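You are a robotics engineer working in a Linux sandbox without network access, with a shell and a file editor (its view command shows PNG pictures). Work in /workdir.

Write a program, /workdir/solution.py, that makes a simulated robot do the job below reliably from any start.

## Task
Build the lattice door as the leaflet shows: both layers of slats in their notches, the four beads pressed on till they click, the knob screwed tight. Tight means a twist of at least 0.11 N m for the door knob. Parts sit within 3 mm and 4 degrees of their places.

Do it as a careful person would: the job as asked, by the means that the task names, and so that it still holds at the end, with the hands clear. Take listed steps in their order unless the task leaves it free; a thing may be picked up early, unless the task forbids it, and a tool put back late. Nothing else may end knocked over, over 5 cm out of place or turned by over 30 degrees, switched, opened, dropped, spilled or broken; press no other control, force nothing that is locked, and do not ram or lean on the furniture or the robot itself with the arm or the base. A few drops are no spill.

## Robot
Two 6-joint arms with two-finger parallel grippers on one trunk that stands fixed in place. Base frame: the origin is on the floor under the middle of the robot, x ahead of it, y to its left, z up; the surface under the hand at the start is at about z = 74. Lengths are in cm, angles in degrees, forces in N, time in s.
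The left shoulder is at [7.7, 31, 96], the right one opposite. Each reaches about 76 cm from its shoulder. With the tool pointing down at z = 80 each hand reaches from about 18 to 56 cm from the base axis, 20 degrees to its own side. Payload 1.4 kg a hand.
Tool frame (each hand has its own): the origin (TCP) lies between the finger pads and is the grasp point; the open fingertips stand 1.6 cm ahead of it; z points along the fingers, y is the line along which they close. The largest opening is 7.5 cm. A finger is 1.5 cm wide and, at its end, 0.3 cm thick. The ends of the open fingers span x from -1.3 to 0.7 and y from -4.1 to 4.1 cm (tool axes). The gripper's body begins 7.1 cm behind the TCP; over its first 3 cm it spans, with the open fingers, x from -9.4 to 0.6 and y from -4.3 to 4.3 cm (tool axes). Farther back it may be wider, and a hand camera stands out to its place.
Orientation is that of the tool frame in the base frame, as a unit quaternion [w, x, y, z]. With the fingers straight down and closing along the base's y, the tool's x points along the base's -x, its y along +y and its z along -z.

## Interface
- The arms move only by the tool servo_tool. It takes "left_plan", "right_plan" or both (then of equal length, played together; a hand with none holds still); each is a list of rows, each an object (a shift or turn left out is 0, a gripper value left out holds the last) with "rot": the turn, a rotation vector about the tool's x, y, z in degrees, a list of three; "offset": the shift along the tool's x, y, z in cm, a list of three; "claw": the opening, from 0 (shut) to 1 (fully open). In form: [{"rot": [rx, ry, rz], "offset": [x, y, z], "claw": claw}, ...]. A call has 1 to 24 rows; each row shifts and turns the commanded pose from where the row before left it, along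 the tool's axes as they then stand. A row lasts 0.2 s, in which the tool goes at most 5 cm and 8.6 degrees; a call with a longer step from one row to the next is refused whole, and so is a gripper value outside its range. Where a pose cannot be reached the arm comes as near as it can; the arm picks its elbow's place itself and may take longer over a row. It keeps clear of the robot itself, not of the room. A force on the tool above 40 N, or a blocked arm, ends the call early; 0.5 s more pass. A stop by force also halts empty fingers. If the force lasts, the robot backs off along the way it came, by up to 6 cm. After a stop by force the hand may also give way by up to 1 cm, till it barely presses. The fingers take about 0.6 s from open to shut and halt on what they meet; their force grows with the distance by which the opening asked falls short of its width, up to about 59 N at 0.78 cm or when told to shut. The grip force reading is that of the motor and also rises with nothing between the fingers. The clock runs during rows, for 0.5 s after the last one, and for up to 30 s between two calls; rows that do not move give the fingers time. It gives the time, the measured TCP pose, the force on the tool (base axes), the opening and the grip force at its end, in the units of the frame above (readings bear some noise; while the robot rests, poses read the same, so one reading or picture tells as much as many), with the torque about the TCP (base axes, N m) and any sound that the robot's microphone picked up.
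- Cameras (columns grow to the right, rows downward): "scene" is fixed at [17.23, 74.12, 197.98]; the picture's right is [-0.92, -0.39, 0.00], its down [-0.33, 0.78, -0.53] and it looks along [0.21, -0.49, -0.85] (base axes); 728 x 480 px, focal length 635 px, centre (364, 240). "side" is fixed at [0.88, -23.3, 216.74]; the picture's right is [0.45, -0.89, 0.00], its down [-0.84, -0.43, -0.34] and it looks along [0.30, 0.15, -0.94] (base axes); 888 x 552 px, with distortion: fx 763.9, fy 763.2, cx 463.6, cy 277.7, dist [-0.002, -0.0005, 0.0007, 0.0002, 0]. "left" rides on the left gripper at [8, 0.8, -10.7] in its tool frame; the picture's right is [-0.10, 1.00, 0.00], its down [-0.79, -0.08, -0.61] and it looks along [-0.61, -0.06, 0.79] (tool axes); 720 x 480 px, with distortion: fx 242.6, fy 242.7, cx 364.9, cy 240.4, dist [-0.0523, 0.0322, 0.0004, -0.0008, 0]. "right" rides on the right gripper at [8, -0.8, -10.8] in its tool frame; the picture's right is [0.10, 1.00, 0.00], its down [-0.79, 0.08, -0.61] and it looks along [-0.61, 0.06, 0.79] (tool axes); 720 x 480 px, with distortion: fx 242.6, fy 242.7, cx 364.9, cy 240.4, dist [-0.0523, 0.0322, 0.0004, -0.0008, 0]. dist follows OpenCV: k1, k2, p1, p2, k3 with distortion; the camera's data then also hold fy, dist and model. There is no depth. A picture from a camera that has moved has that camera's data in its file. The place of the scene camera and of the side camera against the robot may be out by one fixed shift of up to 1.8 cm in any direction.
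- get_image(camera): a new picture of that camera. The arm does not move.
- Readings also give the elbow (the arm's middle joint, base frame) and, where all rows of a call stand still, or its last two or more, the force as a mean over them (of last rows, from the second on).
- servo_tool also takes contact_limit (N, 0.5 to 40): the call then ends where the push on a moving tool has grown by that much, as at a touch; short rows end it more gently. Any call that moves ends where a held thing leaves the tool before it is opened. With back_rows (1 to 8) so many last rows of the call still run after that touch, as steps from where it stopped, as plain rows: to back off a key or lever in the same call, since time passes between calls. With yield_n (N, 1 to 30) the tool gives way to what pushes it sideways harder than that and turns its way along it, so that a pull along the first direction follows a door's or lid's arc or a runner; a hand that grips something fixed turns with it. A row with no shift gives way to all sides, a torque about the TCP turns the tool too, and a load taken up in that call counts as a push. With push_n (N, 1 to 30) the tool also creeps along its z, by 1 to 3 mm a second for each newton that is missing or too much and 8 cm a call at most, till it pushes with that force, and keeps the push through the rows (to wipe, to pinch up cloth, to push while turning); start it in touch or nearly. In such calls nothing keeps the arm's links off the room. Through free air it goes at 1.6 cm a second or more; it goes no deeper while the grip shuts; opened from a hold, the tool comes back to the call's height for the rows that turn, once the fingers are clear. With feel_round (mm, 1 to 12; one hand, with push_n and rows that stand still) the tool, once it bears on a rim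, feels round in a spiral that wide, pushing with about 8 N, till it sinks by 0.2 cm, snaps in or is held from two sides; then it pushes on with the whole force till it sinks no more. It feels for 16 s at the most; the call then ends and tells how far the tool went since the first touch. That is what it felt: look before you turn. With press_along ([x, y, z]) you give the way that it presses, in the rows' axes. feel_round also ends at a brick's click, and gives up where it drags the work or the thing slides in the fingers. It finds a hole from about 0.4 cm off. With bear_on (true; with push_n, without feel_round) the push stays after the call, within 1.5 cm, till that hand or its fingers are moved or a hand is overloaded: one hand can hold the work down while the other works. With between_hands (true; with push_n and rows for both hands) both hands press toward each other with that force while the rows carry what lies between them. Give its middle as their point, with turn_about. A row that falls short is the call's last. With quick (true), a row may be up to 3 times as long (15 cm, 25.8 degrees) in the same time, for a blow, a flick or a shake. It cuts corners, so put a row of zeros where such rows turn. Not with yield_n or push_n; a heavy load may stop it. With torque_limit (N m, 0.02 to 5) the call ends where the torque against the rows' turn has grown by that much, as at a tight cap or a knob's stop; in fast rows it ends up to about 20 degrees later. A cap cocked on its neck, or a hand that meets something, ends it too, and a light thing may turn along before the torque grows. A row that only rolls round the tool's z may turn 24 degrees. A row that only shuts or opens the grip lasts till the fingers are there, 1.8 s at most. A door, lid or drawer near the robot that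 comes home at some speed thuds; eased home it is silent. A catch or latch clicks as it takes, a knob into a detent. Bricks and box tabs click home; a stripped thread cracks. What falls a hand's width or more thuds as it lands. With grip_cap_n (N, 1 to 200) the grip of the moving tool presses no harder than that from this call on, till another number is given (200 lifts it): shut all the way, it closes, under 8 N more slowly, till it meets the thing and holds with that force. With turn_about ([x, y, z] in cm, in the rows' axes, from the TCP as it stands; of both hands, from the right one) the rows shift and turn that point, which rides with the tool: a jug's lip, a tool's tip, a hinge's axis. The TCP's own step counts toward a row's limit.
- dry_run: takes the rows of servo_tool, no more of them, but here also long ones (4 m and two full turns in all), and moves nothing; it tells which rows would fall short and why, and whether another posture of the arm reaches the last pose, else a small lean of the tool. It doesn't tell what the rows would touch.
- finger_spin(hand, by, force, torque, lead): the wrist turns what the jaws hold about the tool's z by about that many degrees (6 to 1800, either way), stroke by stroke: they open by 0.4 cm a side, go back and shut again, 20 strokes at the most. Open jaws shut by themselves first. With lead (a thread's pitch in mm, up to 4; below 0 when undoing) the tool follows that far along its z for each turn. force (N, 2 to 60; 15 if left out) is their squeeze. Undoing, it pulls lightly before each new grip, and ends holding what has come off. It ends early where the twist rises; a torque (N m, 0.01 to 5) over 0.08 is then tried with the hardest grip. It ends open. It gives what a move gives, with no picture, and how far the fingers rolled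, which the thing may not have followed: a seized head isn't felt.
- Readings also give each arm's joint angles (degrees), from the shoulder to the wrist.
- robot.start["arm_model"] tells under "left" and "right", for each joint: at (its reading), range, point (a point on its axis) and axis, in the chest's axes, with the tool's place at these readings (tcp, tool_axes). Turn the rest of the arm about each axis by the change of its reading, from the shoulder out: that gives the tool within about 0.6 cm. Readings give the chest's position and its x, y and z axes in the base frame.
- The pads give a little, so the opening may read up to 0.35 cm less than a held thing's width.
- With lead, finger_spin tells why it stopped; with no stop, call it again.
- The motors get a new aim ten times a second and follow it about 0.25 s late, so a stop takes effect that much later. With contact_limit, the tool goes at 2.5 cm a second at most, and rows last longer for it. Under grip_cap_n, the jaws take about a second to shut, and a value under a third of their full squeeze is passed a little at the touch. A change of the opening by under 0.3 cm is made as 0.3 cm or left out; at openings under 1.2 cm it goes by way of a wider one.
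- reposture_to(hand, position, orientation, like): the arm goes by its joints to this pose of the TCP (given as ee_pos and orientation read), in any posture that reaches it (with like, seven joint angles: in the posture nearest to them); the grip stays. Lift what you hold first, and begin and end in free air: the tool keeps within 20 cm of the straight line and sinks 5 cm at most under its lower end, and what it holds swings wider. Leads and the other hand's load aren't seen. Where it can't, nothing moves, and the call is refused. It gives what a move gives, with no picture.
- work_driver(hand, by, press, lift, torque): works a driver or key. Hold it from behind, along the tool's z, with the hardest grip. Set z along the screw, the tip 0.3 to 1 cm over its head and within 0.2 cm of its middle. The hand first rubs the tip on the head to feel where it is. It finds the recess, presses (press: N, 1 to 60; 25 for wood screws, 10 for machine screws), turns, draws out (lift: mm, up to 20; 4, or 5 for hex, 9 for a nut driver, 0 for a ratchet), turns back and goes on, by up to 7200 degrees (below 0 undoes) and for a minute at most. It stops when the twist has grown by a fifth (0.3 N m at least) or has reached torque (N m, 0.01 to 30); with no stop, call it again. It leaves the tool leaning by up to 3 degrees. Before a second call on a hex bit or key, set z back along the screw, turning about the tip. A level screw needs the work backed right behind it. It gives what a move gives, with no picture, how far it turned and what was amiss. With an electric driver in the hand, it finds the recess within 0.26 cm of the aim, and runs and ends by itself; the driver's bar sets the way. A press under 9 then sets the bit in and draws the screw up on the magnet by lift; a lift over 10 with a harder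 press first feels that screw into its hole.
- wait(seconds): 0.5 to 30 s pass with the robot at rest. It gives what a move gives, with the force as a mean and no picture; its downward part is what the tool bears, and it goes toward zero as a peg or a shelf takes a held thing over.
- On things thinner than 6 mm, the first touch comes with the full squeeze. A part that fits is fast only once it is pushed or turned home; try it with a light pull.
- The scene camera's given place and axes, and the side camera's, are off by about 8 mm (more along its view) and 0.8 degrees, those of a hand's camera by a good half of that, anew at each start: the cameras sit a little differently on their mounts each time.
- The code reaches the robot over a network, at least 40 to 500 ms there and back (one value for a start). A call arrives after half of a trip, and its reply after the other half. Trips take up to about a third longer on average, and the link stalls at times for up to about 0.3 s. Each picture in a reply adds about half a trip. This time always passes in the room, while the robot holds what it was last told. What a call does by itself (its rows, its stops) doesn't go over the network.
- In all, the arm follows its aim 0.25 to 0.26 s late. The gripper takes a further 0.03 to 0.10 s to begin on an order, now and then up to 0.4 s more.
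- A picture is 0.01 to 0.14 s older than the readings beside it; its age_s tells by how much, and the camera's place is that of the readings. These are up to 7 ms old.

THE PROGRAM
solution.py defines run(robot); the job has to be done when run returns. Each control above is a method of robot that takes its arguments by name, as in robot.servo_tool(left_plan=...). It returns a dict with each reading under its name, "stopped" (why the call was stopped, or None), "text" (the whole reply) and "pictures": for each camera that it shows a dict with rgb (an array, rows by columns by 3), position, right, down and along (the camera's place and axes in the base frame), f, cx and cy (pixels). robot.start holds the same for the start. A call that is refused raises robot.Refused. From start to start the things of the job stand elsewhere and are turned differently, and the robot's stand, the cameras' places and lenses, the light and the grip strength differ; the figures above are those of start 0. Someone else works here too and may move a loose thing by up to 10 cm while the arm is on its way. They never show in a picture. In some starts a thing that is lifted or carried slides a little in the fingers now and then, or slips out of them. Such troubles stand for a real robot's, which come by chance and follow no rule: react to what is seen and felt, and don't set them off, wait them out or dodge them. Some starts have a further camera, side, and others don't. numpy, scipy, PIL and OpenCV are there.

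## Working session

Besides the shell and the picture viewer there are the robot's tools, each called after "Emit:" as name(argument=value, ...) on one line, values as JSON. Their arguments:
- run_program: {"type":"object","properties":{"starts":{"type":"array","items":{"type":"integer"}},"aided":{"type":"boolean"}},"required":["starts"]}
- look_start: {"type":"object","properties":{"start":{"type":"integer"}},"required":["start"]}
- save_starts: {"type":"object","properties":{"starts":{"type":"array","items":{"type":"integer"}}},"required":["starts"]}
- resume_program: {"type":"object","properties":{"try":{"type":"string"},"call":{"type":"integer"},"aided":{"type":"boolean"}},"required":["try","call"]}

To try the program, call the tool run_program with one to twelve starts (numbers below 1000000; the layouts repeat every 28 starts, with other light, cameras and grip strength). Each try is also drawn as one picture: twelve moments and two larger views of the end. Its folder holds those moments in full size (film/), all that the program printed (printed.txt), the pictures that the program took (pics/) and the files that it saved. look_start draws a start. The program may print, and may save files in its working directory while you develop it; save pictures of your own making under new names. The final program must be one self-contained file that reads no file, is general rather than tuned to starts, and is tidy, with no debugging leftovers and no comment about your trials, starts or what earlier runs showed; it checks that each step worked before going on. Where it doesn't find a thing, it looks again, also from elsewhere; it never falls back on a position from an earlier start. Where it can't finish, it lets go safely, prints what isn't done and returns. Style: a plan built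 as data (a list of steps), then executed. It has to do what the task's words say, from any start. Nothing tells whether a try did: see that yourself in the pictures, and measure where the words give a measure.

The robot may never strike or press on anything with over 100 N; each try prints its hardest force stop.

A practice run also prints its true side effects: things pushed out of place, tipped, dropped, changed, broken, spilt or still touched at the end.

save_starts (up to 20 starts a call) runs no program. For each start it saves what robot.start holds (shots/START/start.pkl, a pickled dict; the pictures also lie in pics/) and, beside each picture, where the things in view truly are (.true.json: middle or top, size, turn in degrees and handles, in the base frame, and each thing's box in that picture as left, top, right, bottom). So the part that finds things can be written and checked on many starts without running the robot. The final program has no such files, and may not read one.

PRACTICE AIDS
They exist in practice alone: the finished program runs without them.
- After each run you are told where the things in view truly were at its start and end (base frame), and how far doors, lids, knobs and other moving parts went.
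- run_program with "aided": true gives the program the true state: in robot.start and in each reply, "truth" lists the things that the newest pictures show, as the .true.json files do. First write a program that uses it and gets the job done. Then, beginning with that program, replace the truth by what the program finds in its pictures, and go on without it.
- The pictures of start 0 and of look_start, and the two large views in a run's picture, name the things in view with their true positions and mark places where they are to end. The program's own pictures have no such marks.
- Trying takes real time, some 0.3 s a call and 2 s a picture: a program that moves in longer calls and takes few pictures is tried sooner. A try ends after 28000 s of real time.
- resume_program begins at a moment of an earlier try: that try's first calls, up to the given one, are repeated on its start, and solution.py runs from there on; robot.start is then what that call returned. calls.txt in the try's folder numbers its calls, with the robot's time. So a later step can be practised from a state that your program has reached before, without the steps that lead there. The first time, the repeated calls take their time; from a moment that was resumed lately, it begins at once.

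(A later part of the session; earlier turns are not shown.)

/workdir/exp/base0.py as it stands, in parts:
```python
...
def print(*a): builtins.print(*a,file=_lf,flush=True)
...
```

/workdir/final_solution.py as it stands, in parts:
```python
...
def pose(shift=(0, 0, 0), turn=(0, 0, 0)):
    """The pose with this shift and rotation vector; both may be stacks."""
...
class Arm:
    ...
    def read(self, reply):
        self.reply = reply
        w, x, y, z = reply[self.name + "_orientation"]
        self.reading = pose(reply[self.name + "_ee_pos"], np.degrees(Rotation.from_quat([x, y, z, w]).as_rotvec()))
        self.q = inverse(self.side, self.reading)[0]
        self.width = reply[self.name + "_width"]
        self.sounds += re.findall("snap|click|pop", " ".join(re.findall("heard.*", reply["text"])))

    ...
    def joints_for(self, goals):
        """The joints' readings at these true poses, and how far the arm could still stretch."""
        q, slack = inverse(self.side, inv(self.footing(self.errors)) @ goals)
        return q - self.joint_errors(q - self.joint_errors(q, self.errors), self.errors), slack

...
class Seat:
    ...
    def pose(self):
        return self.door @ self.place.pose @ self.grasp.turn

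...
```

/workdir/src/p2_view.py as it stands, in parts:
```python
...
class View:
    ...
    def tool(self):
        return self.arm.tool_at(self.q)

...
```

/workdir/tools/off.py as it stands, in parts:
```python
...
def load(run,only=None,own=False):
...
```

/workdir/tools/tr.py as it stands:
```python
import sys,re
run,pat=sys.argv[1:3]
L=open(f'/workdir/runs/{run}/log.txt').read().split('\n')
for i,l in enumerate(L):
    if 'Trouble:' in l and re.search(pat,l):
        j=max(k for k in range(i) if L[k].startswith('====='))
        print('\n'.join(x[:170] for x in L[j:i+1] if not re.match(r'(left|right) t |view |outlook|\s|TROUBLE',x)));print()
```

View /workdir/v/a.png

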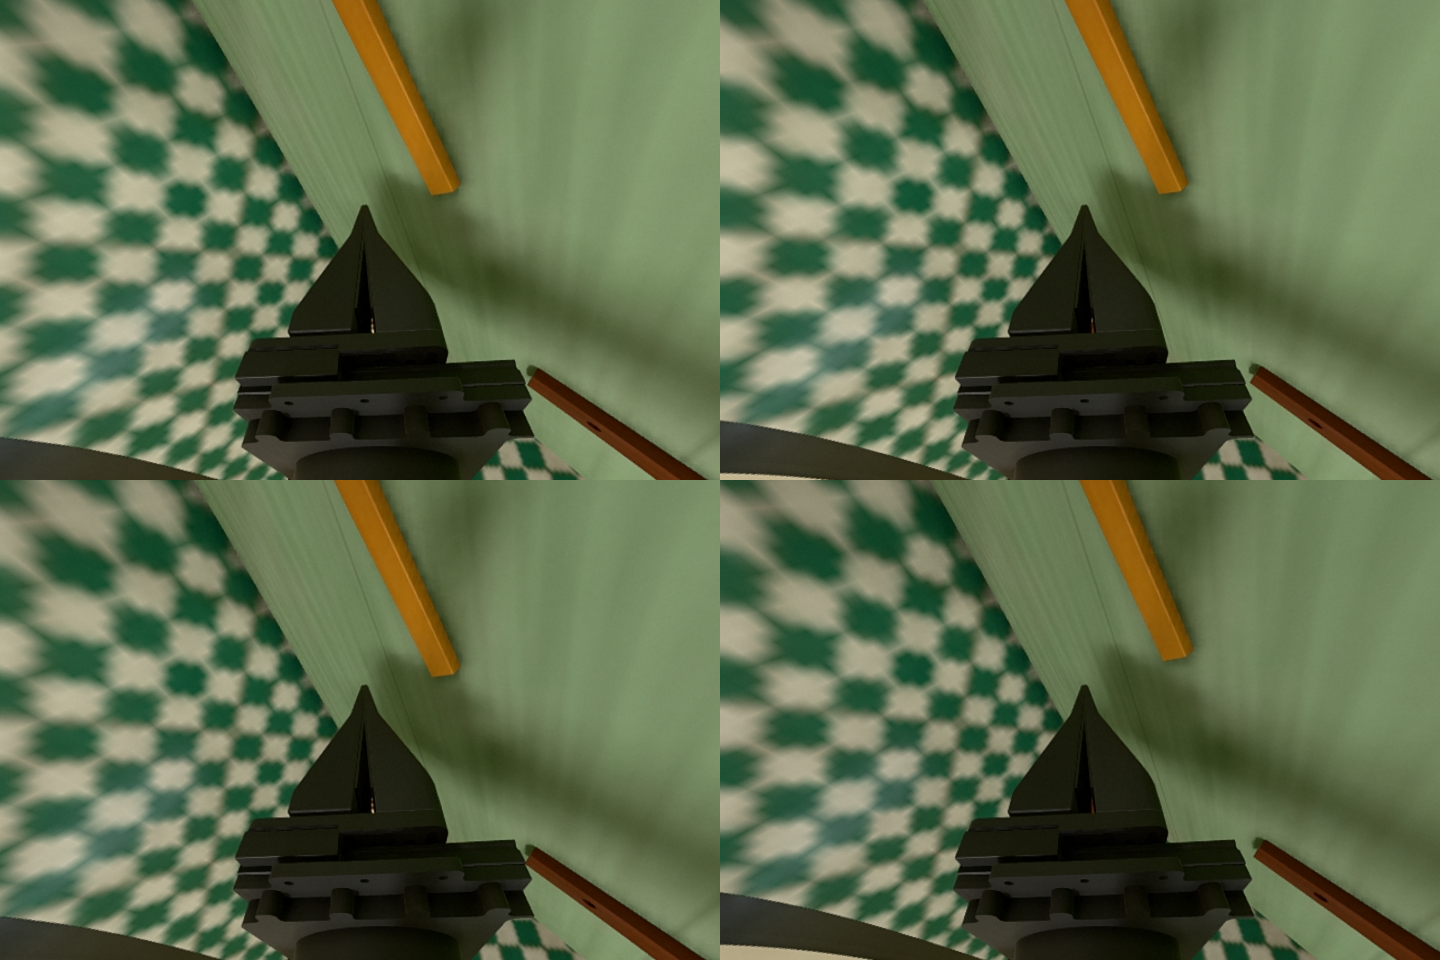

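View /workdir/runs/053_start336/film.png

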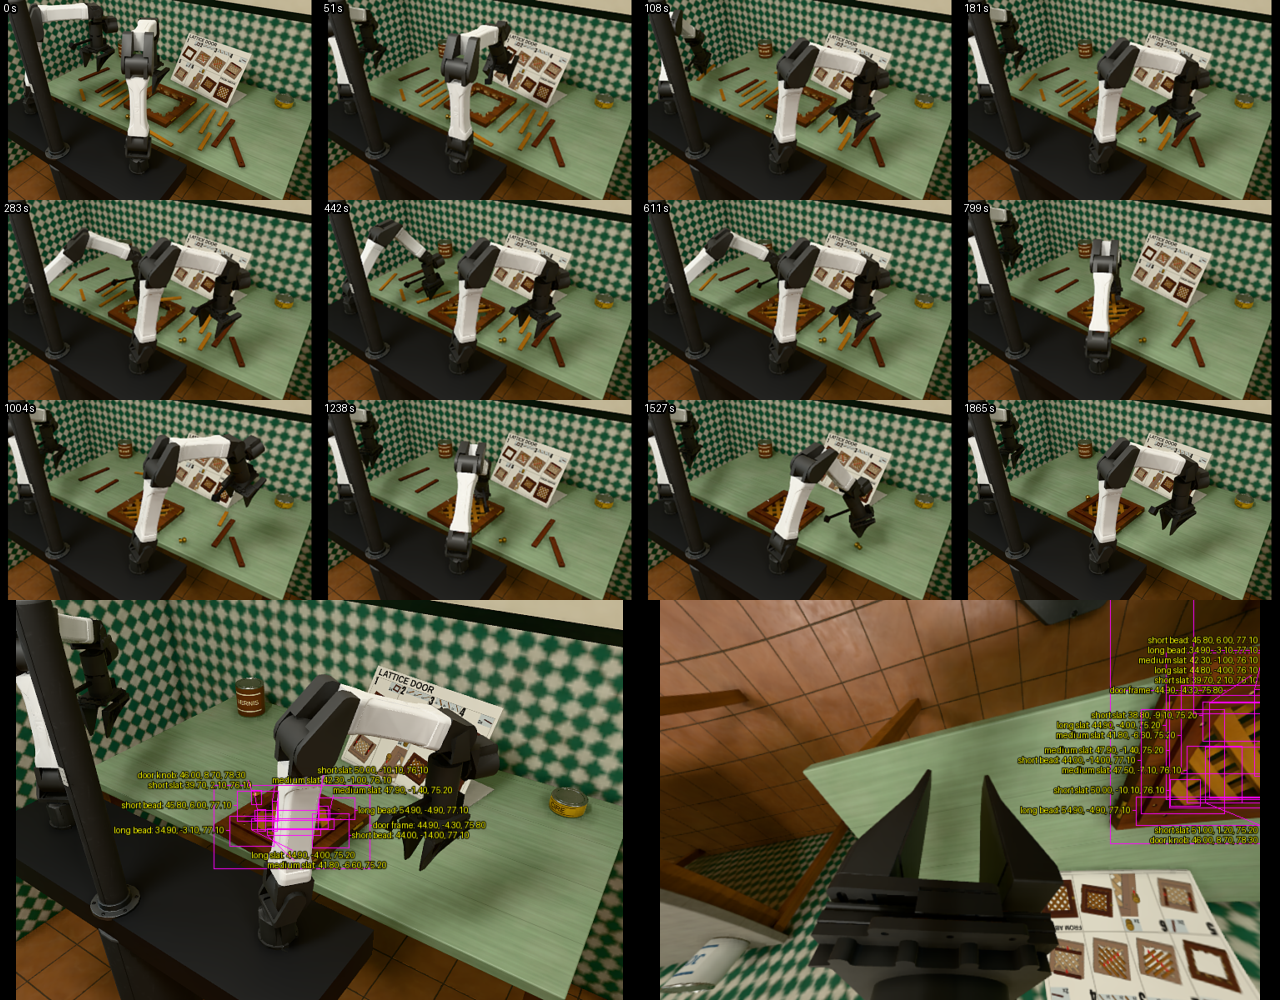

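```bash
cd /workdir; sed -n 504,510p runs/053_start336/calls.txt | cut -c1-250; cat > exp/s7.py <<'E'
exec(open('/workdir/tools/off.py').read())
arms,views=load('/workdir/runs/053_start336',only=[139],own=True)
v=views[0];a=v.arm
R=v.tool@inv(pose(turn=(-0.53,0.13,-0.05)))
for at,lag,rot in (((79.5,28.02,78.55),(0.7,-0.3,2.02),(2.77,-1.07,-0.09)),((80.46,28.15,78.78),(1.55,-0.17,3.82),(6.79,-1.98,-0.5)),((78.29,27.77,76.84),(0.08,0.19,0.26),(0.2,-0.15,-0.02))):
    A=R.copy();A[:3,3]=np.array(at)-lag
    B=A@pose(turn=rot);B[:3,3]=at
    qa,sa=a.joints_for(A);qb,sb=a.joints_for(B)
    print(qa,sa,qb,sb,qb-qa)
E
python3 exp/s7.py; python3 - <<'E'
import pickle
s=pickle.load(open('/workdir/shots/0/start.pkl','rb'))
print(s['arm_model']['left'])
E
```

```text
504 898.9 s servo_tool
505 899.0 s get_image
506 900.4 s servo_tool
507 902.3 s servo_tool
508 903.1 s servo_tool
509 904.4 s servo_tool
510 905.2 s servo_tool
[-2.79 88.02 25.67 10.1  85.85 70.26] 0.2868931663335701 [-2.43 85.09 29.25  6.46 86.33 70.75] 0.4819305034545138 [ 0.36 -2.93  3.58 -3.65  0.47  0.49]
[-2.79 93.45 18.1  12.25 85.86 70.26] 0.040097726213801366 [-2.61 86.69 28.75  1.23 85.87 71.32] 0.4516168038091237 [  0.17  -6.77  10.65 -11.01   0.01   1.05]
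[-2.09 83.39 35.15  5.23 86.4  70.7 ] 0.911084053060442 [-2.26 83.19 35.12  5.23 86.36 70.63] 0.9089376388034722 [-0.16 -0.2  -0.03 -0.   -0.04 -0.07]
{'at': [-31.03, 5.59, 0.0, 91.27, 82.94, 90.49, -31.11], 'range': [[-148.0, 173.0], [-88.0, 118.0], [0.0, 0.0], [2.0, 175.0], [-88.0, 88.0], [2.0, 178.0], [-118.0, 118.0]], 'point': [[6.0, 30.0, -4.09], [7.72, 31.03, 0.0], [7.72, 31.03, 0.0], [9.92, 32.35, 26.27], [31.38, 45.26, 29.31], [34.78, 47.31, 21.92], [31.39, 45.31, 18.38]], 'axis': [[0.0, 0.0, -1.0], [-0.5155, 0.8569, 0.0], [0.0, 0.0, 0.0], [-0.5155, 0.8569, 0.0], [-0.5155, 0.8569, 0.0], [0.8569, 0.5155, 0.0036], [0.0013, -0.0092, 1.0]], 'slides': [False, False, False, False, False, False, False], 'tcp': [26.98, 45.44, 5.28], 'tool_axes': [[-1.0, 0.0015, 0.0013], [0.0015, 1.0, 0.0092], [-0.0013, 0.0092, -1.0]]}
```

```bash
cd /workdir; python3 tools/tr.py 053_start338 pins | cut -c1-130 | head -70; python3 tools/tr.py 053_start342 click | cut -c1-130
```

```text
===== short bead [-10.   0.] short bead [ 63.84 -47.9 ] 7.13 right [ 5.7   0.    1.72 -0.   45.   -0.  ]
bar fit [0.96, 0.38] [-0.15 -0.27  0.    0.    0.   -0.7 ]
load fit 0.69 [-0.37  0.13  0.13] gain 0.18 [ 0.19  0.26 -0.24]
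load fit 0.57 [0.11 0.11 0.42] gain 0.20 [0.53 0.24 0.44]
door fit 0.83 688 [ 0.19 -0.    0.    0.2  -0.04  0.31]
settled [-0.06 -0.01 -0.03 -0.06 -0.01 -0.01]
near pin 0.00 0.00 [-0.12 -0.03  0.9  -0.09 -0.04  1.82]
far on rim [-0.13  0.03  0.61 -0.12 -0.04  1.24]
far swayed 2 [-0.33 -0.07  0.61 -0.32  0.06  1.06]
far on rim [-0.24 -0.24  0.55 -0.23 -0.23  1.25]
far swayed 3.50 [-0.52 -0.25  0.59 -0.52 -0.22  1.01]
settled [ 0.03 -0.04 -0.02  0.03 -0.06 -0.  ]
near pin 0.20 0.00 [-0.21  0.09  0.78 -0.18  0.08  1.76]
far on rim [-0.08 -0.01  0.54 -0.06 -0.12  1.27]
far swayed 2 [-0.28  0.03  0.55 -0.28  0.12  0.99]
far on rim [-0.21 -0.14  0.53 -0.19 -0.18  1.21]
far swayed 3.50 [-0.36 -0.03  0.55 -0.35  0.03  1.09]
settled [0.02 0.05 0.03 0.02 0.05 0.04]
near pin 0.00 0.20 [0.03 0.29 0.74 0.06 0.28 1.74]
far on rim [0.06 0.21 0.52 0.08 0.14 1.21]
far swayed 2 [-0.32  0.08  0.54 -0.31  0.22  0.99]
far on rim [-0.23 -0.11  0.54 -0.21 -0.15  1.24]
far swayed 3.50 [-0.41  0.05  0.53 -0.4   0.19  1.07]
settled [ 0.11  0.1  -0.08  0.11  0.08 -0.1 ]
near pin -0.20 0.00 [ 0.35 -0.06  0.68  0.38 -0.13  1.6 ]
far on rim [ 0.32 -0.01  0.52  0.33 -0.17  1.1 ]
far swayed 2 [-0.14 -0.2   0.57 -0.13 -0.21  0.93]
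far on rim [-0.07 -0.3   0.55 -0.05 -0.38  1.23]
far swayed 3.50 [-0.25 -0.22  0.54 -0.25 -0.29  0.94]
settled [-0.    0.02  0.07  0.    0.08  0.09]
near pin -0.00 -0.20 [-0.01 -0.07  0.71  0.02 -0.01  1.6 ]
far on rim [ 0.06 -0.16  0.51  0.07 -0.23  1.09]
far swayed 2 [-0.27 -0.24  0.55 -0.27 -0.18  0.86]
far on rim [-0.19 -0.38  0.52 -0.18 -0.44  1.14]
far swayed 3.50 [-0.37 -0.26  0.54 -0.37 -0.23  0.94]
settled [-0.   -0.   -0.03  0.    0.08  0.  ]
near pin 0.40 0.00 [-0.35 -0.12  0.72 -0.32 -0.14  1.57]
far on rim [-0.23 -0.2   0.6  -0.2  -0.27  1.39]
far swayed 2 [-0.37 -0.13  0.56 -0.36 -0.04  0.89]
far on rim [-0.31 -0.3   0.56 -0.29 -0.4   1.27]
far swayed 3.50 [-0.49 -0.18  0.56 -0.48 -0.16  0.95]
settled [ 0.   -0.    0.06 -0.   -0.03  0.04]
near pin 0.28 0.28 [-0.3   0.37  0.69 -0.27  0.33  1.6 ]
far on rim [-0.15  0.24  0.57 -0.12  0.16  1.36]
far swayed 2 [-0.45  0.06  0.55 -0.44  0.19  0.96]
far on rim [-0.37 -0.06  0.57 -0.35 -0.05  1.42]
far swayed 3.50 [-0.47 -0.01  0.54 -0.47  0.03  0.96]
settled [ 0.03 -0.01 -0.03  0.03 -0.03  0.01]
near pin 0.00 0.40 [-0.09  0.5   0.74 -0.05  0.55  1.75]
far on rim [0.05 0.34 0.54 0.07 0.3  1.25]
far swayed 2 [-0.25  0.2   0.52 -0.24  0.36  0.96]
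far on rim [-0.14  0.03  0.54 -0.13  0.1   1.26]
far swayed 3.50 [-0.38  0.02  0.51 -0.38  0.11  0.95]
settled [-0.07 -0.13  0.11 -0.07 -0.08  0.16]
near pin -0.28 0.28 [0.38 0.44 0.72 0.41 0.52 1.63]
far on rim [0.39 0.37 0.49 0.4  0.32 1.08]
far swayed 2 [-0.2  -0.01  0.54 -0.2   0.13  0.89]
far on rim [-0.1  -0.16  0.56 -0.08 -0.14  1.26]
far swayed 3.50 [-0.38 -0.07  0.53 -0.37 -0.01  0.95]
settled [-0.09 -0.1   0.01 -0.09 -0.1   0.1 ]
near pin -0.40 0.00 [ 0.46  0.    0.7   0.49 -0.08  1.62]
far on rim [ 0.45  0.03  0.51  0.46 -0.21  0.99]
far swayed 2 [-0.17 -0.21  0.56 -0.16 -0.3   0.89]
far on rim [-0.11 -0.31  0.56 -0.09 -0.5   1.2 ]
far swayed 3.50 [-0.31 -0.29  0.56 -0.3  -0.32  0.95]
settled [ 0.06  0.07 -0.03  0.06  0.13 -0.08]
near pin -0.28 -0.28 [ 0.35 -0.33  0.69  0.38 -0.38  1.59]
far on rim [ 0.31 -0.24  0.53  0.32 -0.45  1.14]
far swayed 2 [-0.09 -0.31  0.56 -0.09 -0.45  0.8 ]
far on rim [-0.09 -0.34  0.55 -0.07 -0.53  1.11]
===== long bead [ -0. -10.] long bead [53.24 27.8 ] 0.88 left [ 4.31  0.    1.72 -0.   10.   -0.  ]
bar fit [0.96, 0.36] [ 0.11 -0.27  0.    0.    0.   -0.12]
load fit 0.89 [ 0.05 -0.02 -0.24] gain -0.04 [ 0.06 -0.12 -1.08]
load fit 0.83 [ 0.01  0.01 -0.13] gain 0.00 [ 0.02  0.02 -0.23]
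door fit 0.80 688 [ 0.08 -0.02 -0.02  0.05  0.08 -0.03]
settled [ 0.05 -0.02 -0.04  0.05 -0.06 -0.06]
near pin 0.00 0.00 [0.18 0.08 0.73 0.2  0.09 1.53]
far on rim [0.21 0.11 0.67 0.22 0.06 1.11]
far swayed 2 [0.22 0.08 0.67 0.22 0.06 0.57]
far on rim [0.27 0.04 0.66 0.27 0.01 0.87]
far swayed 3.50 [0.25 0.08 0.63 0.25 0.09 0.57]
settled [-0.07 -0.15  0.06 -0.06 -0.18  0.16]
near pin 0.20 0.00 [-0.08  0.03  0.29 -0.06  0.07  1.19]
far on rim [ 0.04 -0.02  0.1   0.06  0.    0.76]
far swayed 2 [-0.04  0.15  0.18 -0.04  0.31  0.48]
door fit 0.89 703 [ 0.04  0.04 -0.06  0.08  0.2   0.14]
press 3 [-0.05  0.   -0.7   0.02 -0.03  0.05] [-1.0, -1.1, 7.7] []
press 12 [-0.    0.03 -0.57  0.08  0.12 -0.07] [-0.8, 0.5, 16.2] []
press 16 [ 0.03  0.07 -0.52 -0.02  0.08 -0.06] [0.7, -0.1, 20.2] []
press 20 [ 0.04  0.05 -0.48  0.01  0.33 -0.06] [0.1, 0.0, 23.9] []
press 24 [ 0.22  0.04 -0.39 -0.02  0.43  0.05] [-0.4, -0.1, 27.4] []
press 28 [ 0.49  0.02 -0.15 -0.12  1.02 -0.12] [0.3, 0.0, 29.6] []
press 32 [ 0.58  0.05 -0.01 -0.17  1.48 -0.11] [-1.1, -0.9, 32.2] []
door fit 0.88 841 [-0.09 -0.1  -0.04  0.09  0.16  0.03]
press 3 [-0.07 -0.1  -0.52  0.14  0.19  0.12] [0.0, -1.1, 6.1] []
press 12 [-0.01 -0.07 -0.36  0.03  0.15  0.02] [0.2, -0.4, 15.4] []
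press 16 [ 0.02  0.   -0.3   0.21  0.34  0.01] [0.2, -0.8, 17.8] []
press 20 [ 0.05 -0.   -0.26  0.14  0.2   0.01] [-0.5, 0.8, 21.8] []
press 24 [ 0.09  0.01 -0.19 -0.05  0.36  0.03] [-2.0, -1.3, 25.3] []
press 28 [ 0.36 -0.04 -0.    0.01  1.12  0.07] [-0.6, -0.3, 27.4] []
press 32 [ 0.56 -0.08  0.3   0.07  1.27  0.18] [1.1, 1.0, 30.7] []
door fit 0.86 557 [ 0.21  0.17 -0.06  0.1   0.09 -0.26]
press 3 [-0.29  0.11 -0.85 -0.01 -0.11 -0.02] [-1.2, -0.4, 9.1] []
press 12 [-0.24  0.13 -0.74 -0.46 -0.23 -0.09] [-0.1, 1.2, 18.2] []
press 16 [-0.2   0.16 -0.7  -0.31 -0.31  0.  ] [-1.1, 0.0, 21.3] []
press 20 [-0.15  0.18 -0.64 -0.3   0.04 -0.11] [-0.2, -0.1, 25.9] []
press 24 [ 0.11  0.17 -0.53 -0.27  0.41  0.03] [-0.9, 0.0, 27.9] []
press 28 [ 0.33  0.18 -0.27 -0.44  0.95 -0.06] [0.2, 0.6, 29.7] []
press 32 [ 0.33  0.21 -0.21 -0.5   0.81  0.06] [-0.3, 0.3, 34.0] []
<run_path>.Trouble: the long bead does not click

===== long bead [ -0. -10.] long bead [42.43 42.34] 0.81 left [ 4.31  0.    1.72 -0.   10.   -0.  ]
bar fit [0.99, 0.34] [ 0.06 -0.25  0.    0.    0.    0.58]
load fit 0.93 [-0.06  0.04  0.04] gain 0.06 [-0.06  0.13  0.59]
load fit 0.83 [ 0.    0.01 -0.18] gain 0.02 [ 0.04 -0.   -0.66]
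door fit 0.79 677 [ 0.   -0.29 -0.    0.03  0.17 -0.31]
settled [ 0.12  0.1  -0.08  0.12  0.12 -0.14]
near pin 0.00 0.00 [0.05 0.11 0.7  0.07 0.06 1.44]
far on rim [0.12 0.13 0.6  0.13 0.08 1.06]
far swayed 2 [0.06 0.17 0.64 0.06 0.11 0.54]
far on rim [ 0.15  0.08  0.64  0.15 -0.02  0.86]
far swayed 3.50 [0.07 0.17 0.65 0.07 0.11 0.55]
settled [-0.04 -0.05  0.06 -0.03 -0.07  0.14]
near pin 0.20 0.00 [-0.07  0.04  0.4  -0.04  0.05  1.33]
far on rim [ 0.04 -0.03  0.17  0.06 -0.04  0.86]
far swayed 2 [-0.01  0.08  0.26 -0.01  0.23  0.46]
door fit 0.87 701 [-0.09  0.11 -0.03  0.13  0.18  0.37]
press 3 [-0.18 -0.05 -0.67 -0.07 -0.15  0.08] [1.1, 0.0, 6.5] []
press 12 [-0.12 -0.06 -0.54  0.14 -0.07 -0.05] [-0.4, 0.0, 16.1] []
press 16 [-0.08 -0.05 -0.5   0.14 -0.07 -0.05] [-1.0, 0.3, 19.6] []
press 20 [-0.08 -0.05 -0.46  0.07 -0.22 -0.04] [-0.5, -0.1, 23.0] []
press 24 [ 0.06  0.02 -0.38  0.02  0.25 -0.14] [-0.8, 0.0, 26.6] []
press 28 [ 0.35  0.04 -0.14  0.05  0.5  -0.14] [0.2, 0.2, 29.4] []
press 32 [ 0.43  0.01  0.05  0.04  0.87 -0.1 ] [-0.1, 0.9, 31.9] []
door fit 0.88 848 [-0.03 -0.   -0.    0.16  0.14 -0.1 ]
press 3 [ 0.09 -0.03 -0.51 -0.04 -0.06  0.11] [0.0, -0.4, 5.5] []
press 12 [ 0.1  -0.09 -0.35 -0.03  0.2   0.01] [-1.1, 0.5, 12.9] []
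press 16 [ 0.14  0.01 -0.3   0.05  0.6  -0.11] [0.1, -0.8, 17.2] []
press 20 [ 0.15 -0.07 -0.24  0.05  0.59  0.  ] [0.3, 0.1, 21.5] []
press 24 [ 0.23  0.03 -0.17 -0.02  0.45 -0.1 ] [0.1, 0.3, 25.1] []
press 28 [ 0.48 -0.03 -0.02 -0.02  1.05  0.01] [-1.0, -0.3, 28.6] []
press 32 [ 0.69  0.05  0.32  0.05  1.46 -0.21] [0.5, 0.5, 30.2] []
door fit 0.86 561 [ 0.22  0.12 -0.03 -0.02  0.15 -0.29]
press 3 [-0.26  0.03 -0.82 -0.   -0.31 -0.2 ] [-0.6, 0.2, 9.2] []
press 12 [-0.2  -0.04 -0.73 -0.14 -0.23 -0.04] [-1.5, -0.3, 16.2] []
press 16 [-0.17 -0.01 -0.68 -0.17 -0.12 -0.04] [-0.7, -0.1, 20.9] []
press 20 [-0.14 -0.01 -0.65 -0.17 -0.12 -0.04] [-1.1, 0.0, 23.8] []
press 24 [ 0.04  0.05 -0.54 -0.07  0.37 -0.05] [-0.1, -0.2, 26.8] []
press 28 [ 0.32  0.02 -0.24 -0.12  0.95 -0.15] [-0.6, 0.5, 30.9] []
press 32 [ 0.35  0.04 -0.19 -0.09  0.84 -0.15] [-0.2, 0.1, 35.1] []
<run_path>.Trouble: the long bead does not click
```

```bash
cd /workdir; python3 tools/tr.py 053_start339 click | cut -c1-130;python3 tools/tr.py 053_start346 click | cut -c1-130
```

```text
===== short bead [10. -0.] short bead [53.58 30.96] 2.55 left [ 2.16  0.    1.72 -0.   25.   -0.  ]
bar fit [0.99, 0.09] [ 0.09  0.1   0.    0.    0.   -0.91]
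load fit 0.91 [-0.05  0.03  0.29] gain 0.00 [-0.05  0.04  0.3 ]
load fit 0.84 [ 0.03  0.01 -0.02] gain -0.01 [ 0.07  0.04 -0.12]
door fit 0.82 722 [-0.17 -0.08  0.09 -0.03  0.08 -0.1 ]
settled [-0.07  0.11 -0.09 -0.07  0.11 -0.08]
near pin 0.00 0.00 [0.11 0.02 0.07 0.13 0.03 0.85]
far on rim [0.05 0.12 0.02 0.07 0.19 0.65]
far swayed 2 [-0.01  0.04  0.01 -0.01  0.06  0.01]
door fit 0.75 522 [-0.01  0.07  0.08  0.05 -0.01  0.19]
press 3 [ 0.06 -0.06 -0.44  0.04  0.64  0.21] [-2.4, 2.0, 3.9] []
press 12 [ 0.3  -0.09 -0.2   0.02  0.65  0.07] [1.0, -0.8, 13.4] []
press 16 [ 0.38 -0.09 -0.11  0.01  1.11  0.08] [-0.9, -0.8, 17.1] []
press 20 [ 0.52 -0.04 -0.03  0.06  1.35  0.04] [-0.5, 0.2, 20.5] []
press 24 [ 0.87 -0.1   0.08 -0.01  1.95  0.18] [-0.1, 0.1, 23.7] []
press 28 [ 1.23 -0.1   0.52 -0.05  2.8   0.13] [-0.8, -0.3, 26.8] []
STOPPED 658 stopped in row 5 (left hand): the arm was blocked (hand on something outside); the commanded pose is now the measured 
press 32 [ 0.01 -0.13 -0.43 -0.11 -0.03  0.26] [-4.3, 3.7, 2.8] []
door fit 0.79 535 [ 0.11  0.05  0.02  0.27 -0.29  0.34]
press 3 [-0.18  0.05 -0.33 -0.15  0.43  0.38] [0.3, 0.1, 4.9] []
press 12 [ 0.01  0.03 -0.22 -0.19  0.89  0.28] [-1.3, -0.7, 13.2] []
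press 16 [ 0.14  0.07 -0.19 -0.21  0.9   0.17] [-0.3, 0.0, 16.7] []
press 20 [ 0.4   0.15 -0.08 -0.33  1.8   0.35] [0.4, 0.4, 20.4] []
press 24 [ 0.64  0.12  0.   -0.33  2.18  0.27] [-1.7, -0.8, 25.4] []
STOPPED 670 stopped in row 8 (right hand): the arm was blocked (hand on something outside); the commanded pose is now the measured
press 28 [-0.29  0.13 -0.33 -0.32  0.23  0.5 ] [0.2, 0.5, 2.8] []
door fit 0.73 626 [ 0.02  0.08  0.05  0.02 -0.1  -0.18]
press 3 [ 0.12 -0.03 -0.34  0.15  0.86 -0.08] [-3.9, 0.7, 3.4] []
press 12 [ 0.26 -0.02 -0.18  0.1   1.1   0.05] [0.4, 0.4, 12.9] []
press 16 [ 0.33 -0.03 -0.09  0.24  1.19  0.03] [-0.9, 0.8, 16.6] []
press 20 [ 0.43 -0.01 -0.02  0.1   1.1   0.05] [-0.7, 0.6, 20.1] []
press 24 [ 0.69 -0.05  0.15  0.1   1.79 -0.08] [0.8, 1.0, 23.7] []
press 28 [ 0.91 -0.05  0.42  0.11  2.38  0.01] [0.8, -1.1, 27.4] []
STOPPED 683 stopped in row 7 (left hand): the arm was blocked (hand on something outside); the commanded pose is now the measured 
press 32 [ 0.06 -0.11 -0.34  0.17  0.27  0.05] [-2.2, 2.0, 1.2] []
<run_path>.Trouble: the short bead does not click

===== short bead [10. -0.] short bead [49.05 38.61] 0.73 left [ 1.86  0.    1.72 -0.   10.   -0.  ]
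bar fit [0.99, 0.36] [0.25 0.04 0.   0.   0.   0.62]
load fit 0.88 [0.04 0.04 0.28] gain -0.02 [0.04 0.07 0.34]
load fit 0.66 [-0.    0.    0.19] gain 0.02 [-0.02 -0.03  0.41]
door fit 0.75 730 [ 0.07  0.06 -0.04 -0.03  0.3  -0.09]
settled [ 0.03 -0.12 -0.09  0.03 -0.06 -0.17]
near pin 0.00 0.00 [ 0.11 -0.11  0.73  0.14 -0.05  1.52]
far on rim [ 0.16 -0.07  0.48  0.17 -0.01  0.98]
far swayed 2 [-0.02 -0.17  0.42 -0.02 -0.07  0.47]
door fit 0.76 819 [-0.16  0.   -0.07 -0.14  0.36  0.12]
press 3 [-0.04  0.03 -0.7  -0.2   0.02  0.01] [0.9, -1.1, 6.1] []
press 12 [ 0.03  0.09 -0.57 -0.05  0.1  -0.  ] [-2.1, 0.5, 14.5] []
press 16 [ 0.11  0.04 -0.48 -0.35  0.3   0.13] [-0.6, 0.4, 18.9] []
press 20 [ 0.16  0.01 -0.42 -0.29  0.52  0.13] [-0.5, -0.3, 22.2] []
press 24 [ 0.29  0.09 -0.31 -0.34  0.77 -0.01] [-0.1, 1.0, 28.4] []
press 28 [ 0.51  0.04 -0.09 -0.35  1.13  0.09] [0.5, 0.4, 28.0] []
press 32 [ 0.67  0.03  0.2  -0.48  1.52  0.1 ] [1.0, -1.4, 31.4] []
door fit 0.77 875 [ 0.08 -0.08  0.02 -0.22  0.36  0.07]
press 3 [ 0.2  -0.11 -0.45 -0.09  0.48  0.  ] [0.6, -0.6, 5.0] []
press 12 [ 0.27 -0.08 -0.27  0.19  0.65 -0.03] [0.1, -0.7, 12.7] []
press 16 [ 0.31 -0.12 -0.18  0.19  0.65 -0.03] [0.8, -0.5, 17.5] []
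press 20 [ 0.35 -0.08 -0.1   0.22  0.76 -0.03] [0.5, -1.5, 20.8] []
press 24 [ 0.41 -0.16 -0.01  0.31  1.09  0.07] [-0.5, -0.4, 23.8] []
press 28 [ 0.62 -0.23  0.16  0.17  1.47  0.08] [2.1, -0.4, 28.6] []
press 32 [ 0.88 -0.17  0.64  0.14  1.83  0.05] [0.8, -0.9, 29.6] []
door fit 0.79 633 [-0.12  0.16 -0.11 -0.08  0.28 -0.16]
press 3 [ 0.2   0.23 -0.36 -0.51  0.55  0.02] [-1.2, 1.5, 4.1] []
press 12 [ 0.29  0.22 -0.23 -0.67  0.47 -0.07] [1.5, -0.6, 12.6] []
press 16 [ 0.31  0.26 -0.17 -0.56  0.79 -0.09] [1.4, -1.2, 17.0] []
press 20 [ 0.35  0.16 -0.12 -0.59  0.69  0.03] [1.2, -0.2, 20.3] []
press 24 [ 0.38  0.15 -0.06 -0.7   0.72  0.04] [-0.7, 0.3, 25.1] []
press 28 [ 0.67  0.24  0.08 -0.7   1.08  0.03] [-0.7, 0.4, 27.0] []
press 32 [ 0.88  0.18  0.45 -0.84  1.72  0.15] [0.7, -0.3, 29.7] []
<run_path>.Trouble: the short bead does not click
```

```bash
cd /workdir; cat > exp/bd.py <<'E'
import glob,re,numpy as np
rows=[]
num=lambda s:[float(x) for x in re.findall(r'-?\d+\.?\d*',s)]
for f in sorted(glob.glob('/workdir/runs/04[0-9]_*/log.txt')+glob.glob('/workdir/runs/05*_*/log.txt')):
    T=open(f).read()
    for seg in T.split('=====')[1:]:
        if not re.match(r' (long|short) bead',seg) or 'far swayed' not in seg:continue
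        L=seg.split('\n')
        sw=[l for l in L if l.startswith('far swayed')];m=num(sw[-1].split('[')[1])
        near=[num(l.split('[')[1])[2] for l in L if l.startswith('far on rim')]
        pr=[l for l in L if l.startswith('press ')]
        res='ok' if 'CHECKPOINT' in seg and 'Trouble:' not in seg.split('CHECKPOINT')[0] else re.findall('Trouble: (.*)',seg)[:1]
        p=[(int(l.split()[1]),num(l.split('[')[1])[2]) for l in pr]
        rows.append((round(max(m[2],m[5]),2),m[2],m[5],f.split('/')[-2],seg[1:6],len(sw),len(p),p[0][1] if p else None,p[-1][0] if p else None,res))
print(len(rows))
for r in sorted(rows,reverse=True)[:28]:print(*r)
print([r for r in rows if r[-1]!='ok' and r[0]<.3])
ok=[r for r in rows if r[-1]=='ok']
print(np.percentile([r[0] for r in ok],[5,50,90,95,99]),np.percentile([r[7] for r in ok if r[7]],[1,5,50,95,99]))
import collections;print(collections.Counter((r[6],r[8]) for r in ok))
E
python3 exp/bd.py
```

```text
205
0.97 0.54 0.97 053_start338 short 26 0 None None ['the short bead does not find its pins']
0.92 0.52 0.92 042_start226 short 26 0 None None ['the short bead does not find its pins']
0.57 0.27 0.57 051_start335 short 26 0 None None ['the short bead does not find its pins']
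0.48 0.18 0.48 053_start342 long  3 21 -0.7 32 ['the long bead does not click']
0.47 0.42 0.47 053_start346 short 1 21 -0.7 32 ['the short bead does not click']
0.46 0.26 0.46 053_start342 long  3 21 -0.67 32 ['the long bead does not click']
0.43 0.19 0.43 042_start223 long  2 21 -0.63 32 ['the long bead does not click']
0.41 0.11 0.41 042_start223 short 1 6 -0.62 28 ok
0.37 0.24 0.37 053_start339 long  1 4 -0.43 20 ok
0.35 0.15 0.35 053_start340 long  1 4 -0.39 20 ok
0.34 0.07 0.34 040_start212 short 1 2 -0.44 12 ok
0.3 0.14 0.3 040_start207 long  1 4 -0.4 20 ok
0.3 0.07 0.3 051_start327 long  1 4 -0.41 20 ok
0.29 0.08 0.29 042_start222 long  1 4 -0.38 20 ok
0.28 0.11 0.28 042_start228 long  1 4 -0.38 20 ok
0.28 0.05 0.28 050_start318 long  1 5 -0.32 24 ok
0.27 0.16 0.27 051_start334 long  1 4 -0.34 20 ok
0.27 0.1 0.27 040_start212 short 1 3 -0.33 16 ok
0.27 0.09 0.27 040_start219 long  1 4 -0.44 20 ok
0.26 0.07 0.26 042_start232 long  1 4 -0.4 20 ok
0.26 0.07 0.26 042_start229 long  1 5 -0.32 24 ok
0.26 0.03 0.26 051_start328 long  1 4 -0.47 20 ok
0.25 0.14 0.25 053_start346 short 1 3 -0.38 16 ok
0.25 -0.02 0.25 042_start233 long  5 4 -0.44 20 ok
0.23 0.13 0.23 053_start339 long  1 4 -0.46 20 ok
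0.23 0.1 0.23 042_start224 short 1 3 -0.39 16 ok
0.23 0.05 0.23 040_start214 long  1 4 -0.36 20 ok
0.23 0.03 0.23 053_start347 short 1 3 -0.29 16 ok
[(0.09, -0.05, 0.09, '051_start327', 'short', 1, 21, -0.43, 32, ['the short bead does not click']), (0.01, 0.01, 0.01, '053_start339', 'short', 1, 20, -0.44, 32, ['the short bead does not click'])]
[0.04  0.14  0.23  0.27  0.351] [-0.5515 -0.4925 -0.37   -0.28   -0.2595]
Counter({(4, 20): 88, (3, 16): 70, (2, 12): 18, (5, 24): 18, (6, 28): 2})
```

```bash
cd /workdir; for r in 053_start339 051_start327; do echo $r; awk '/CHECKPOINT 13/{p=1} p' runs/$r/log.txt | grep -E "=====|Trouble:|HEARD|STOPPED|^press|far swayed|CHECKPOINT|fallen|RETR|load fit" | cut -c1-120 | grep -v -E "press (16|20)" | head -64; done
```

```text
053_start339
CHECKPOINT 13 call 552 t 1005.30
===== short bead [-10.   0.] short bead [ 47.76 -38.04] 0.82 right [ 1.86  0.    1.72 -0.   10.   -0.  ]
load fit 0.92 [-0.08  0.04  0.52] gain 0.03 [-0.08  0.07  0.69]
load fit 0.75 [-0.01  0.01  0.12] gain 0.01 [-0.01  0.01  0.18]
far swayed 2 [-0.03 -0.04  0.11 -0.03 -0.06  0.22]
press 3 [ 0.04  0.19 -0.44 -0.17  0.23 -0.17] [-0.9, -0.6, 4.4] []
press 12 [ 0.16  0.21 -0.27 -0.27  0.43 -0.16] [-0.6, -0.6, 14.1] []
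HEARD 579 heard: snap
CHECKPOINT 14 call 581 t 1057.60
===== short bead [10. -0.] short bead [55.64 51.47] 2.51 left [ 2.16  0.    1.72 -0.   25.   -0.  ]
load fit 0.90 [-0.01  0.06  0.22] gain -0.01 [0.02 0.1  0.13]
STOPPED 591 stopped in row 9 (left hand): the held thing left the tool; the commanded pose is now the measured one
<run_path>.Trouble: stopped in row 9 (left hand): the held thing left the tool; the commanded pose is now the measured o
fallen short bead 1.88 0.94 [53.58 30.9  73.96] 152.13
===== short bead [10. -0.] short bead [53.58 30.96] 2.55 left [ 2.16  0.    1.72 -0.   25.   -0.  ]
load fit 0.91 [-0.05  0.03  0.29] gain 0.00 [-0.05  0.04  0.3 ]
load fit 0.84 [ 0.03  0.01 -0.02] gain -0.01 [ 0.07  0.04 -0.12]
far swayed 2 [-0.01  0.04  0.01 -0.01  0.06  0.01]
press 3 [ 0.06 -0.06 -0.44  0.04  0.64  0.21] [-2.4, 2.0, 3.9] []
press 12 [ 0.3  -0.09 -0.2   0.02  0.65  0.07] [1.0, -0.8, 13.4] []
press 24 [ 0.87 -0.1   0.08 -0.01  1.95  0.18] [-0.1, 0.1, 23.7] []
press 28 [ 1.23 -0.1   0.52 -0.05  2.8   0.13] [-0.8, -0.3, 26.8] []
STOPPED 658 stopped in row 5 (left hand): the arm was blocked (hand on something outside); the commanded pose is now the
press 32 [ 0.01 -0.13 -0.43 -0.11 -0.03  0.26] [-4.3, 3.7, 2.8] []
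press 3 [-0.18  0.05 -0.33 -0.15  0.43  0.38] [0.3, 0.1, 4.9] []
press 12 [ 0.01  0.03 -0.22 -0.19  0.89  0.28] [-1.3, -0.7, 13.2] []
press 24 [ 0.64  0.12  0.   -0.33  2.18  0.27] [-1.7, -0.8, 25.4] []
STOPPED 670 stopped in row 8 (right hand): the arm was blocked (hand on something outside); the commanded pose is now th
press 28 [-0.29  0.13 -0.33 -0.32  0.23  0.5 ] [0.2, 0.5, 2.8] []
press 3 [ 0.12 -0.03 -0.34  0.15  0.86 -0.08] [-3.9, 0.7, 3.4] []
press 12 [ 0.26 -0.02 -0.18  0.1   1.1   0.05] [0.4, 0.4, 12.9] []
press 24 [ 0.69 -0.05  0.15  0.1   1.79 -0.08] [0.8, 1.0, 23.7] []
press 28 [ 0.91 -0.05  0.42  0.11  2.38  0.01] [0.8, -1.1, 27.4] []
STOPPED 683 stopped in row 7 (left hand): the arm was blocked (hand on something outside); the commanded pose is now the
press 32 [ 0.06 -0.11 -0.34  0.17  0.27  0.05] [-2.2, 2.0, 1.2] []
<run_path>.Trouble: the short bead does not click
===== short bead [10. -0.] short bead [42.22 39.88] 2.39 left [ 2.16  0.    1.72 -0.   25.   -0.  ]
load fit 0.94 [-0.13 -0.03 -0.01] gain 0.03 [-0.16 -0.06  0.07]
load fit 0.87 [ 0.02  0.01 -0.05] gain 0.00 [ 0.03  0.02 -0.1 ]
far swayed 2 [-0.05  0.11 -0.03 -0.05  0.05  0.09]
press 3 [ 0.14  0.06 -0.4  -0.26  0.35 -0.04] [0.1, 0.3, 4.6] []
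press 12 [ 0.37  0.08 -0.18 -0.23  0.92 -0.04] [2.1, -1.5, 13.4] []
HEARD 754 heard: snap
press 24 [ 0.94  0.1   0.14 -0.31  2.12 -0.07] [0.1, 0.1, 23.8] ['snap']
CHECKPOINT 15 call 756 t 1381.90
CHECKPOINT 16 call 756 t 1381.90
===== knob [-12.8   0. ] lying knob [27.97 39.16] 5.94 left [ 0.88 -0.    1.8  -0.   -2.   -0.  ] SPOT lying knob [37. 3
===== knob [-12.8   0. ] lying knob [37. 35.] 10.45 left [ 1.24 -0.    1.59 -0.   42.   -0.  ] SPOT knob [37. 35.] -90.0
===== knob [-12.8   0. ] knob [37. 35.] 0.94 left [ 0.25 -0.    3.15 -0.    0.   -0.  ]
CHECKPOINT 17 call 945 t 1720.70
051_start327
CHECKPOINT 13 call 500 t 960.20
===== short bead [-10.   0.] short bead [ 50.58 -52.7 ] 2.32 right [ 2.06  0.    1.72 -0.   20.   -0.  ]
load fit 0.93 [-0.01  0.04  0.14] gain 0.00 [-0.    0.06  0.07]
load fit 0.85 [0.02 0.   0.06] gain 0.01 [0.02 0.   0.07]
far swayed 2 [-0.24 -0.09 -0.05 -0.24 -0.12  0.09]
press 3 [ 0.13 -0.01 -0.43 -0.11  0.43 -0.01] [0.5, -0.4, 4.4] []
press 12 [ 0.34  0.03 -0.23  0.21  0.97 -0.17] [-0.2, -0.5, 14.0] []
press 24 [ 0.72 -0.    0.02  0.37  1.83 -0.17] [-1.1, -0.6, 23.6] []
press 28 [ 1.05 -0.03  0.42  0.27  2.28 -0.13] [1.8, 1.0, 27.7] []
STOPPED 533 stopped in row 5 (right hand): the arm was blocked (hand on something outside); the commanded pose is now th
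press 32 [ 0.1  -0.01 -0.48  0.44  0.55 -0.09] [-1.1, -0.4, 1.5] []
press 3 [ 0.22  0.03 -0.34 -0.27  0.59  0.11] [4.5, 2.3, 5.1] []
press 12 [ 0.32  0.06 -0.19 -0.24  0.95 -0.12] [-1.4, 0.3, 11.9] []
press 24 [ 0.69  0.08  0.11 -0.3   1.4   0.02] [1.4, 0.3, 24.2] []
press 28 [ 0.82  0.08  0.23 -0.36  1.74  0.03] [0.2, 0.1, 27.6] []
STOPPED 545 stopped in row 7 (right hand): the arm was blocked (hand on something outside); the commanded pose is now th
press 32 [ 0.12  0.18 -0.37 -0.43  0.1  -0.11] [0.5, -0.3, 2.7] []
press 3 [ 0.04  0.12 -0.33  0.16  0.72 -0.12] [-1.7, -1.3, 4.4] []
press 12 [ 0.22  0.13 -0.17  0.44  0.92 -0.28] [-1.5, -0.7, 12.8] []
press 24 [ 0.79  0.09  0.12  0.56  2.14 -0.38] [0.1, 0.3, 24.5] []
press 28 [ 1.22  0.02  0.54  0.37  2.45 -0.32] [-0.5, -0.3, 27.2] []
STOPPED 557 stopped in row 4 (right hand): the arm was blocked (hand on something outside); the commanded pose is now th
press 32 [-0.08  0.11 -0.31  0.56 -0.01 -0.36] [-1.9, -2.0, 2.4] []
<run_path>.Trouble: the short bead does not click
===== short bead [-10.   0.] short bead [ 42.2  -42.58] 2.17 right [ 2.06  0.    1.72 -0.   20.   -0.  ]
load fit 0.98 [0.09 0.01 0.24] gain -0.01 [0.08 0.01 0.28]
load fit 0.85 [ 0.02 -0.    0.03] gain -0.02 [ 0.01 -0.01  0.06]
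far swayed 2 [-0.18 -0.04 -0.03 -0.18 -0.09  0.11]
press 3 [ 0.06  0.   -0.41 -0.1   0.05  0.01] [1.3, -0.4, 5.5] []
press 12 [ 0.24 -0.02 -0.22  0.1   0.68  0.  ] [-1.0, -1.2, 12.4] []
press 24 [ 0.67  0.03  0.07  0.24  1.54 -0.1 ] [-0.5, -1.0, 25.7] []
HEARD 630 heard: snap
press 28 [ 0.98 -0.02  0.47  0.14  1.98 -0.09] [1.8, 0.4, 27.8] ['snap']
CHECKPOINT 14 call 632 t 1212.00
===== short bead [10. -0.] short bead [61.7  38.68] 2.21 left [ 2.16  0.    1.72 -0.   25.   -0.  ]
load fit 0.95 [0.02 0.04 0.32] gain -0.01 [0.04 0.06 0.29]
load fit 0.87 [0.01 0.01 0.  ] gain 0.02 [ 0.03  0.03 -0.07]
far swayed 2 [-0.14  0.08 -0.1  -0.14  0.14  0.05]
press 3 [ 0.06  0.   -0.42 -0.05  0.35  0.27] [0.2, 1.1, 5.6] []
HEARD 662 heard: snap
press 12 [ 0.16  0.02 -0.26 -0.03  0.6   0.16] [-0.6, 0.0, 12.9] ['snap']
CHECKPOINT 15 call 664 t 1276.60
CHECKPOINT 16 call 764 t 1454.40
===== knob [-12.8   0. ] lying knob [43.58 23.55] 5.56 left [   0.68    0.      1.8     3.14    0.   -179.97] SPOT lying
===== knob [-12.8   0. ] lying knob [37.  17.5] 11.29 right [ 1.24 -0.    1.59 -0.   42.   -0.  ] SPOT knob [ 34.5 -52.5
===== knob [-12.8   0. ] knob [ 34.5 -52.5] 1.78 right [ 0.25 -0.    3.15 -0.    0.   -0.  ]
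CHECKPOINT 17 call 962 t 1842.30
```

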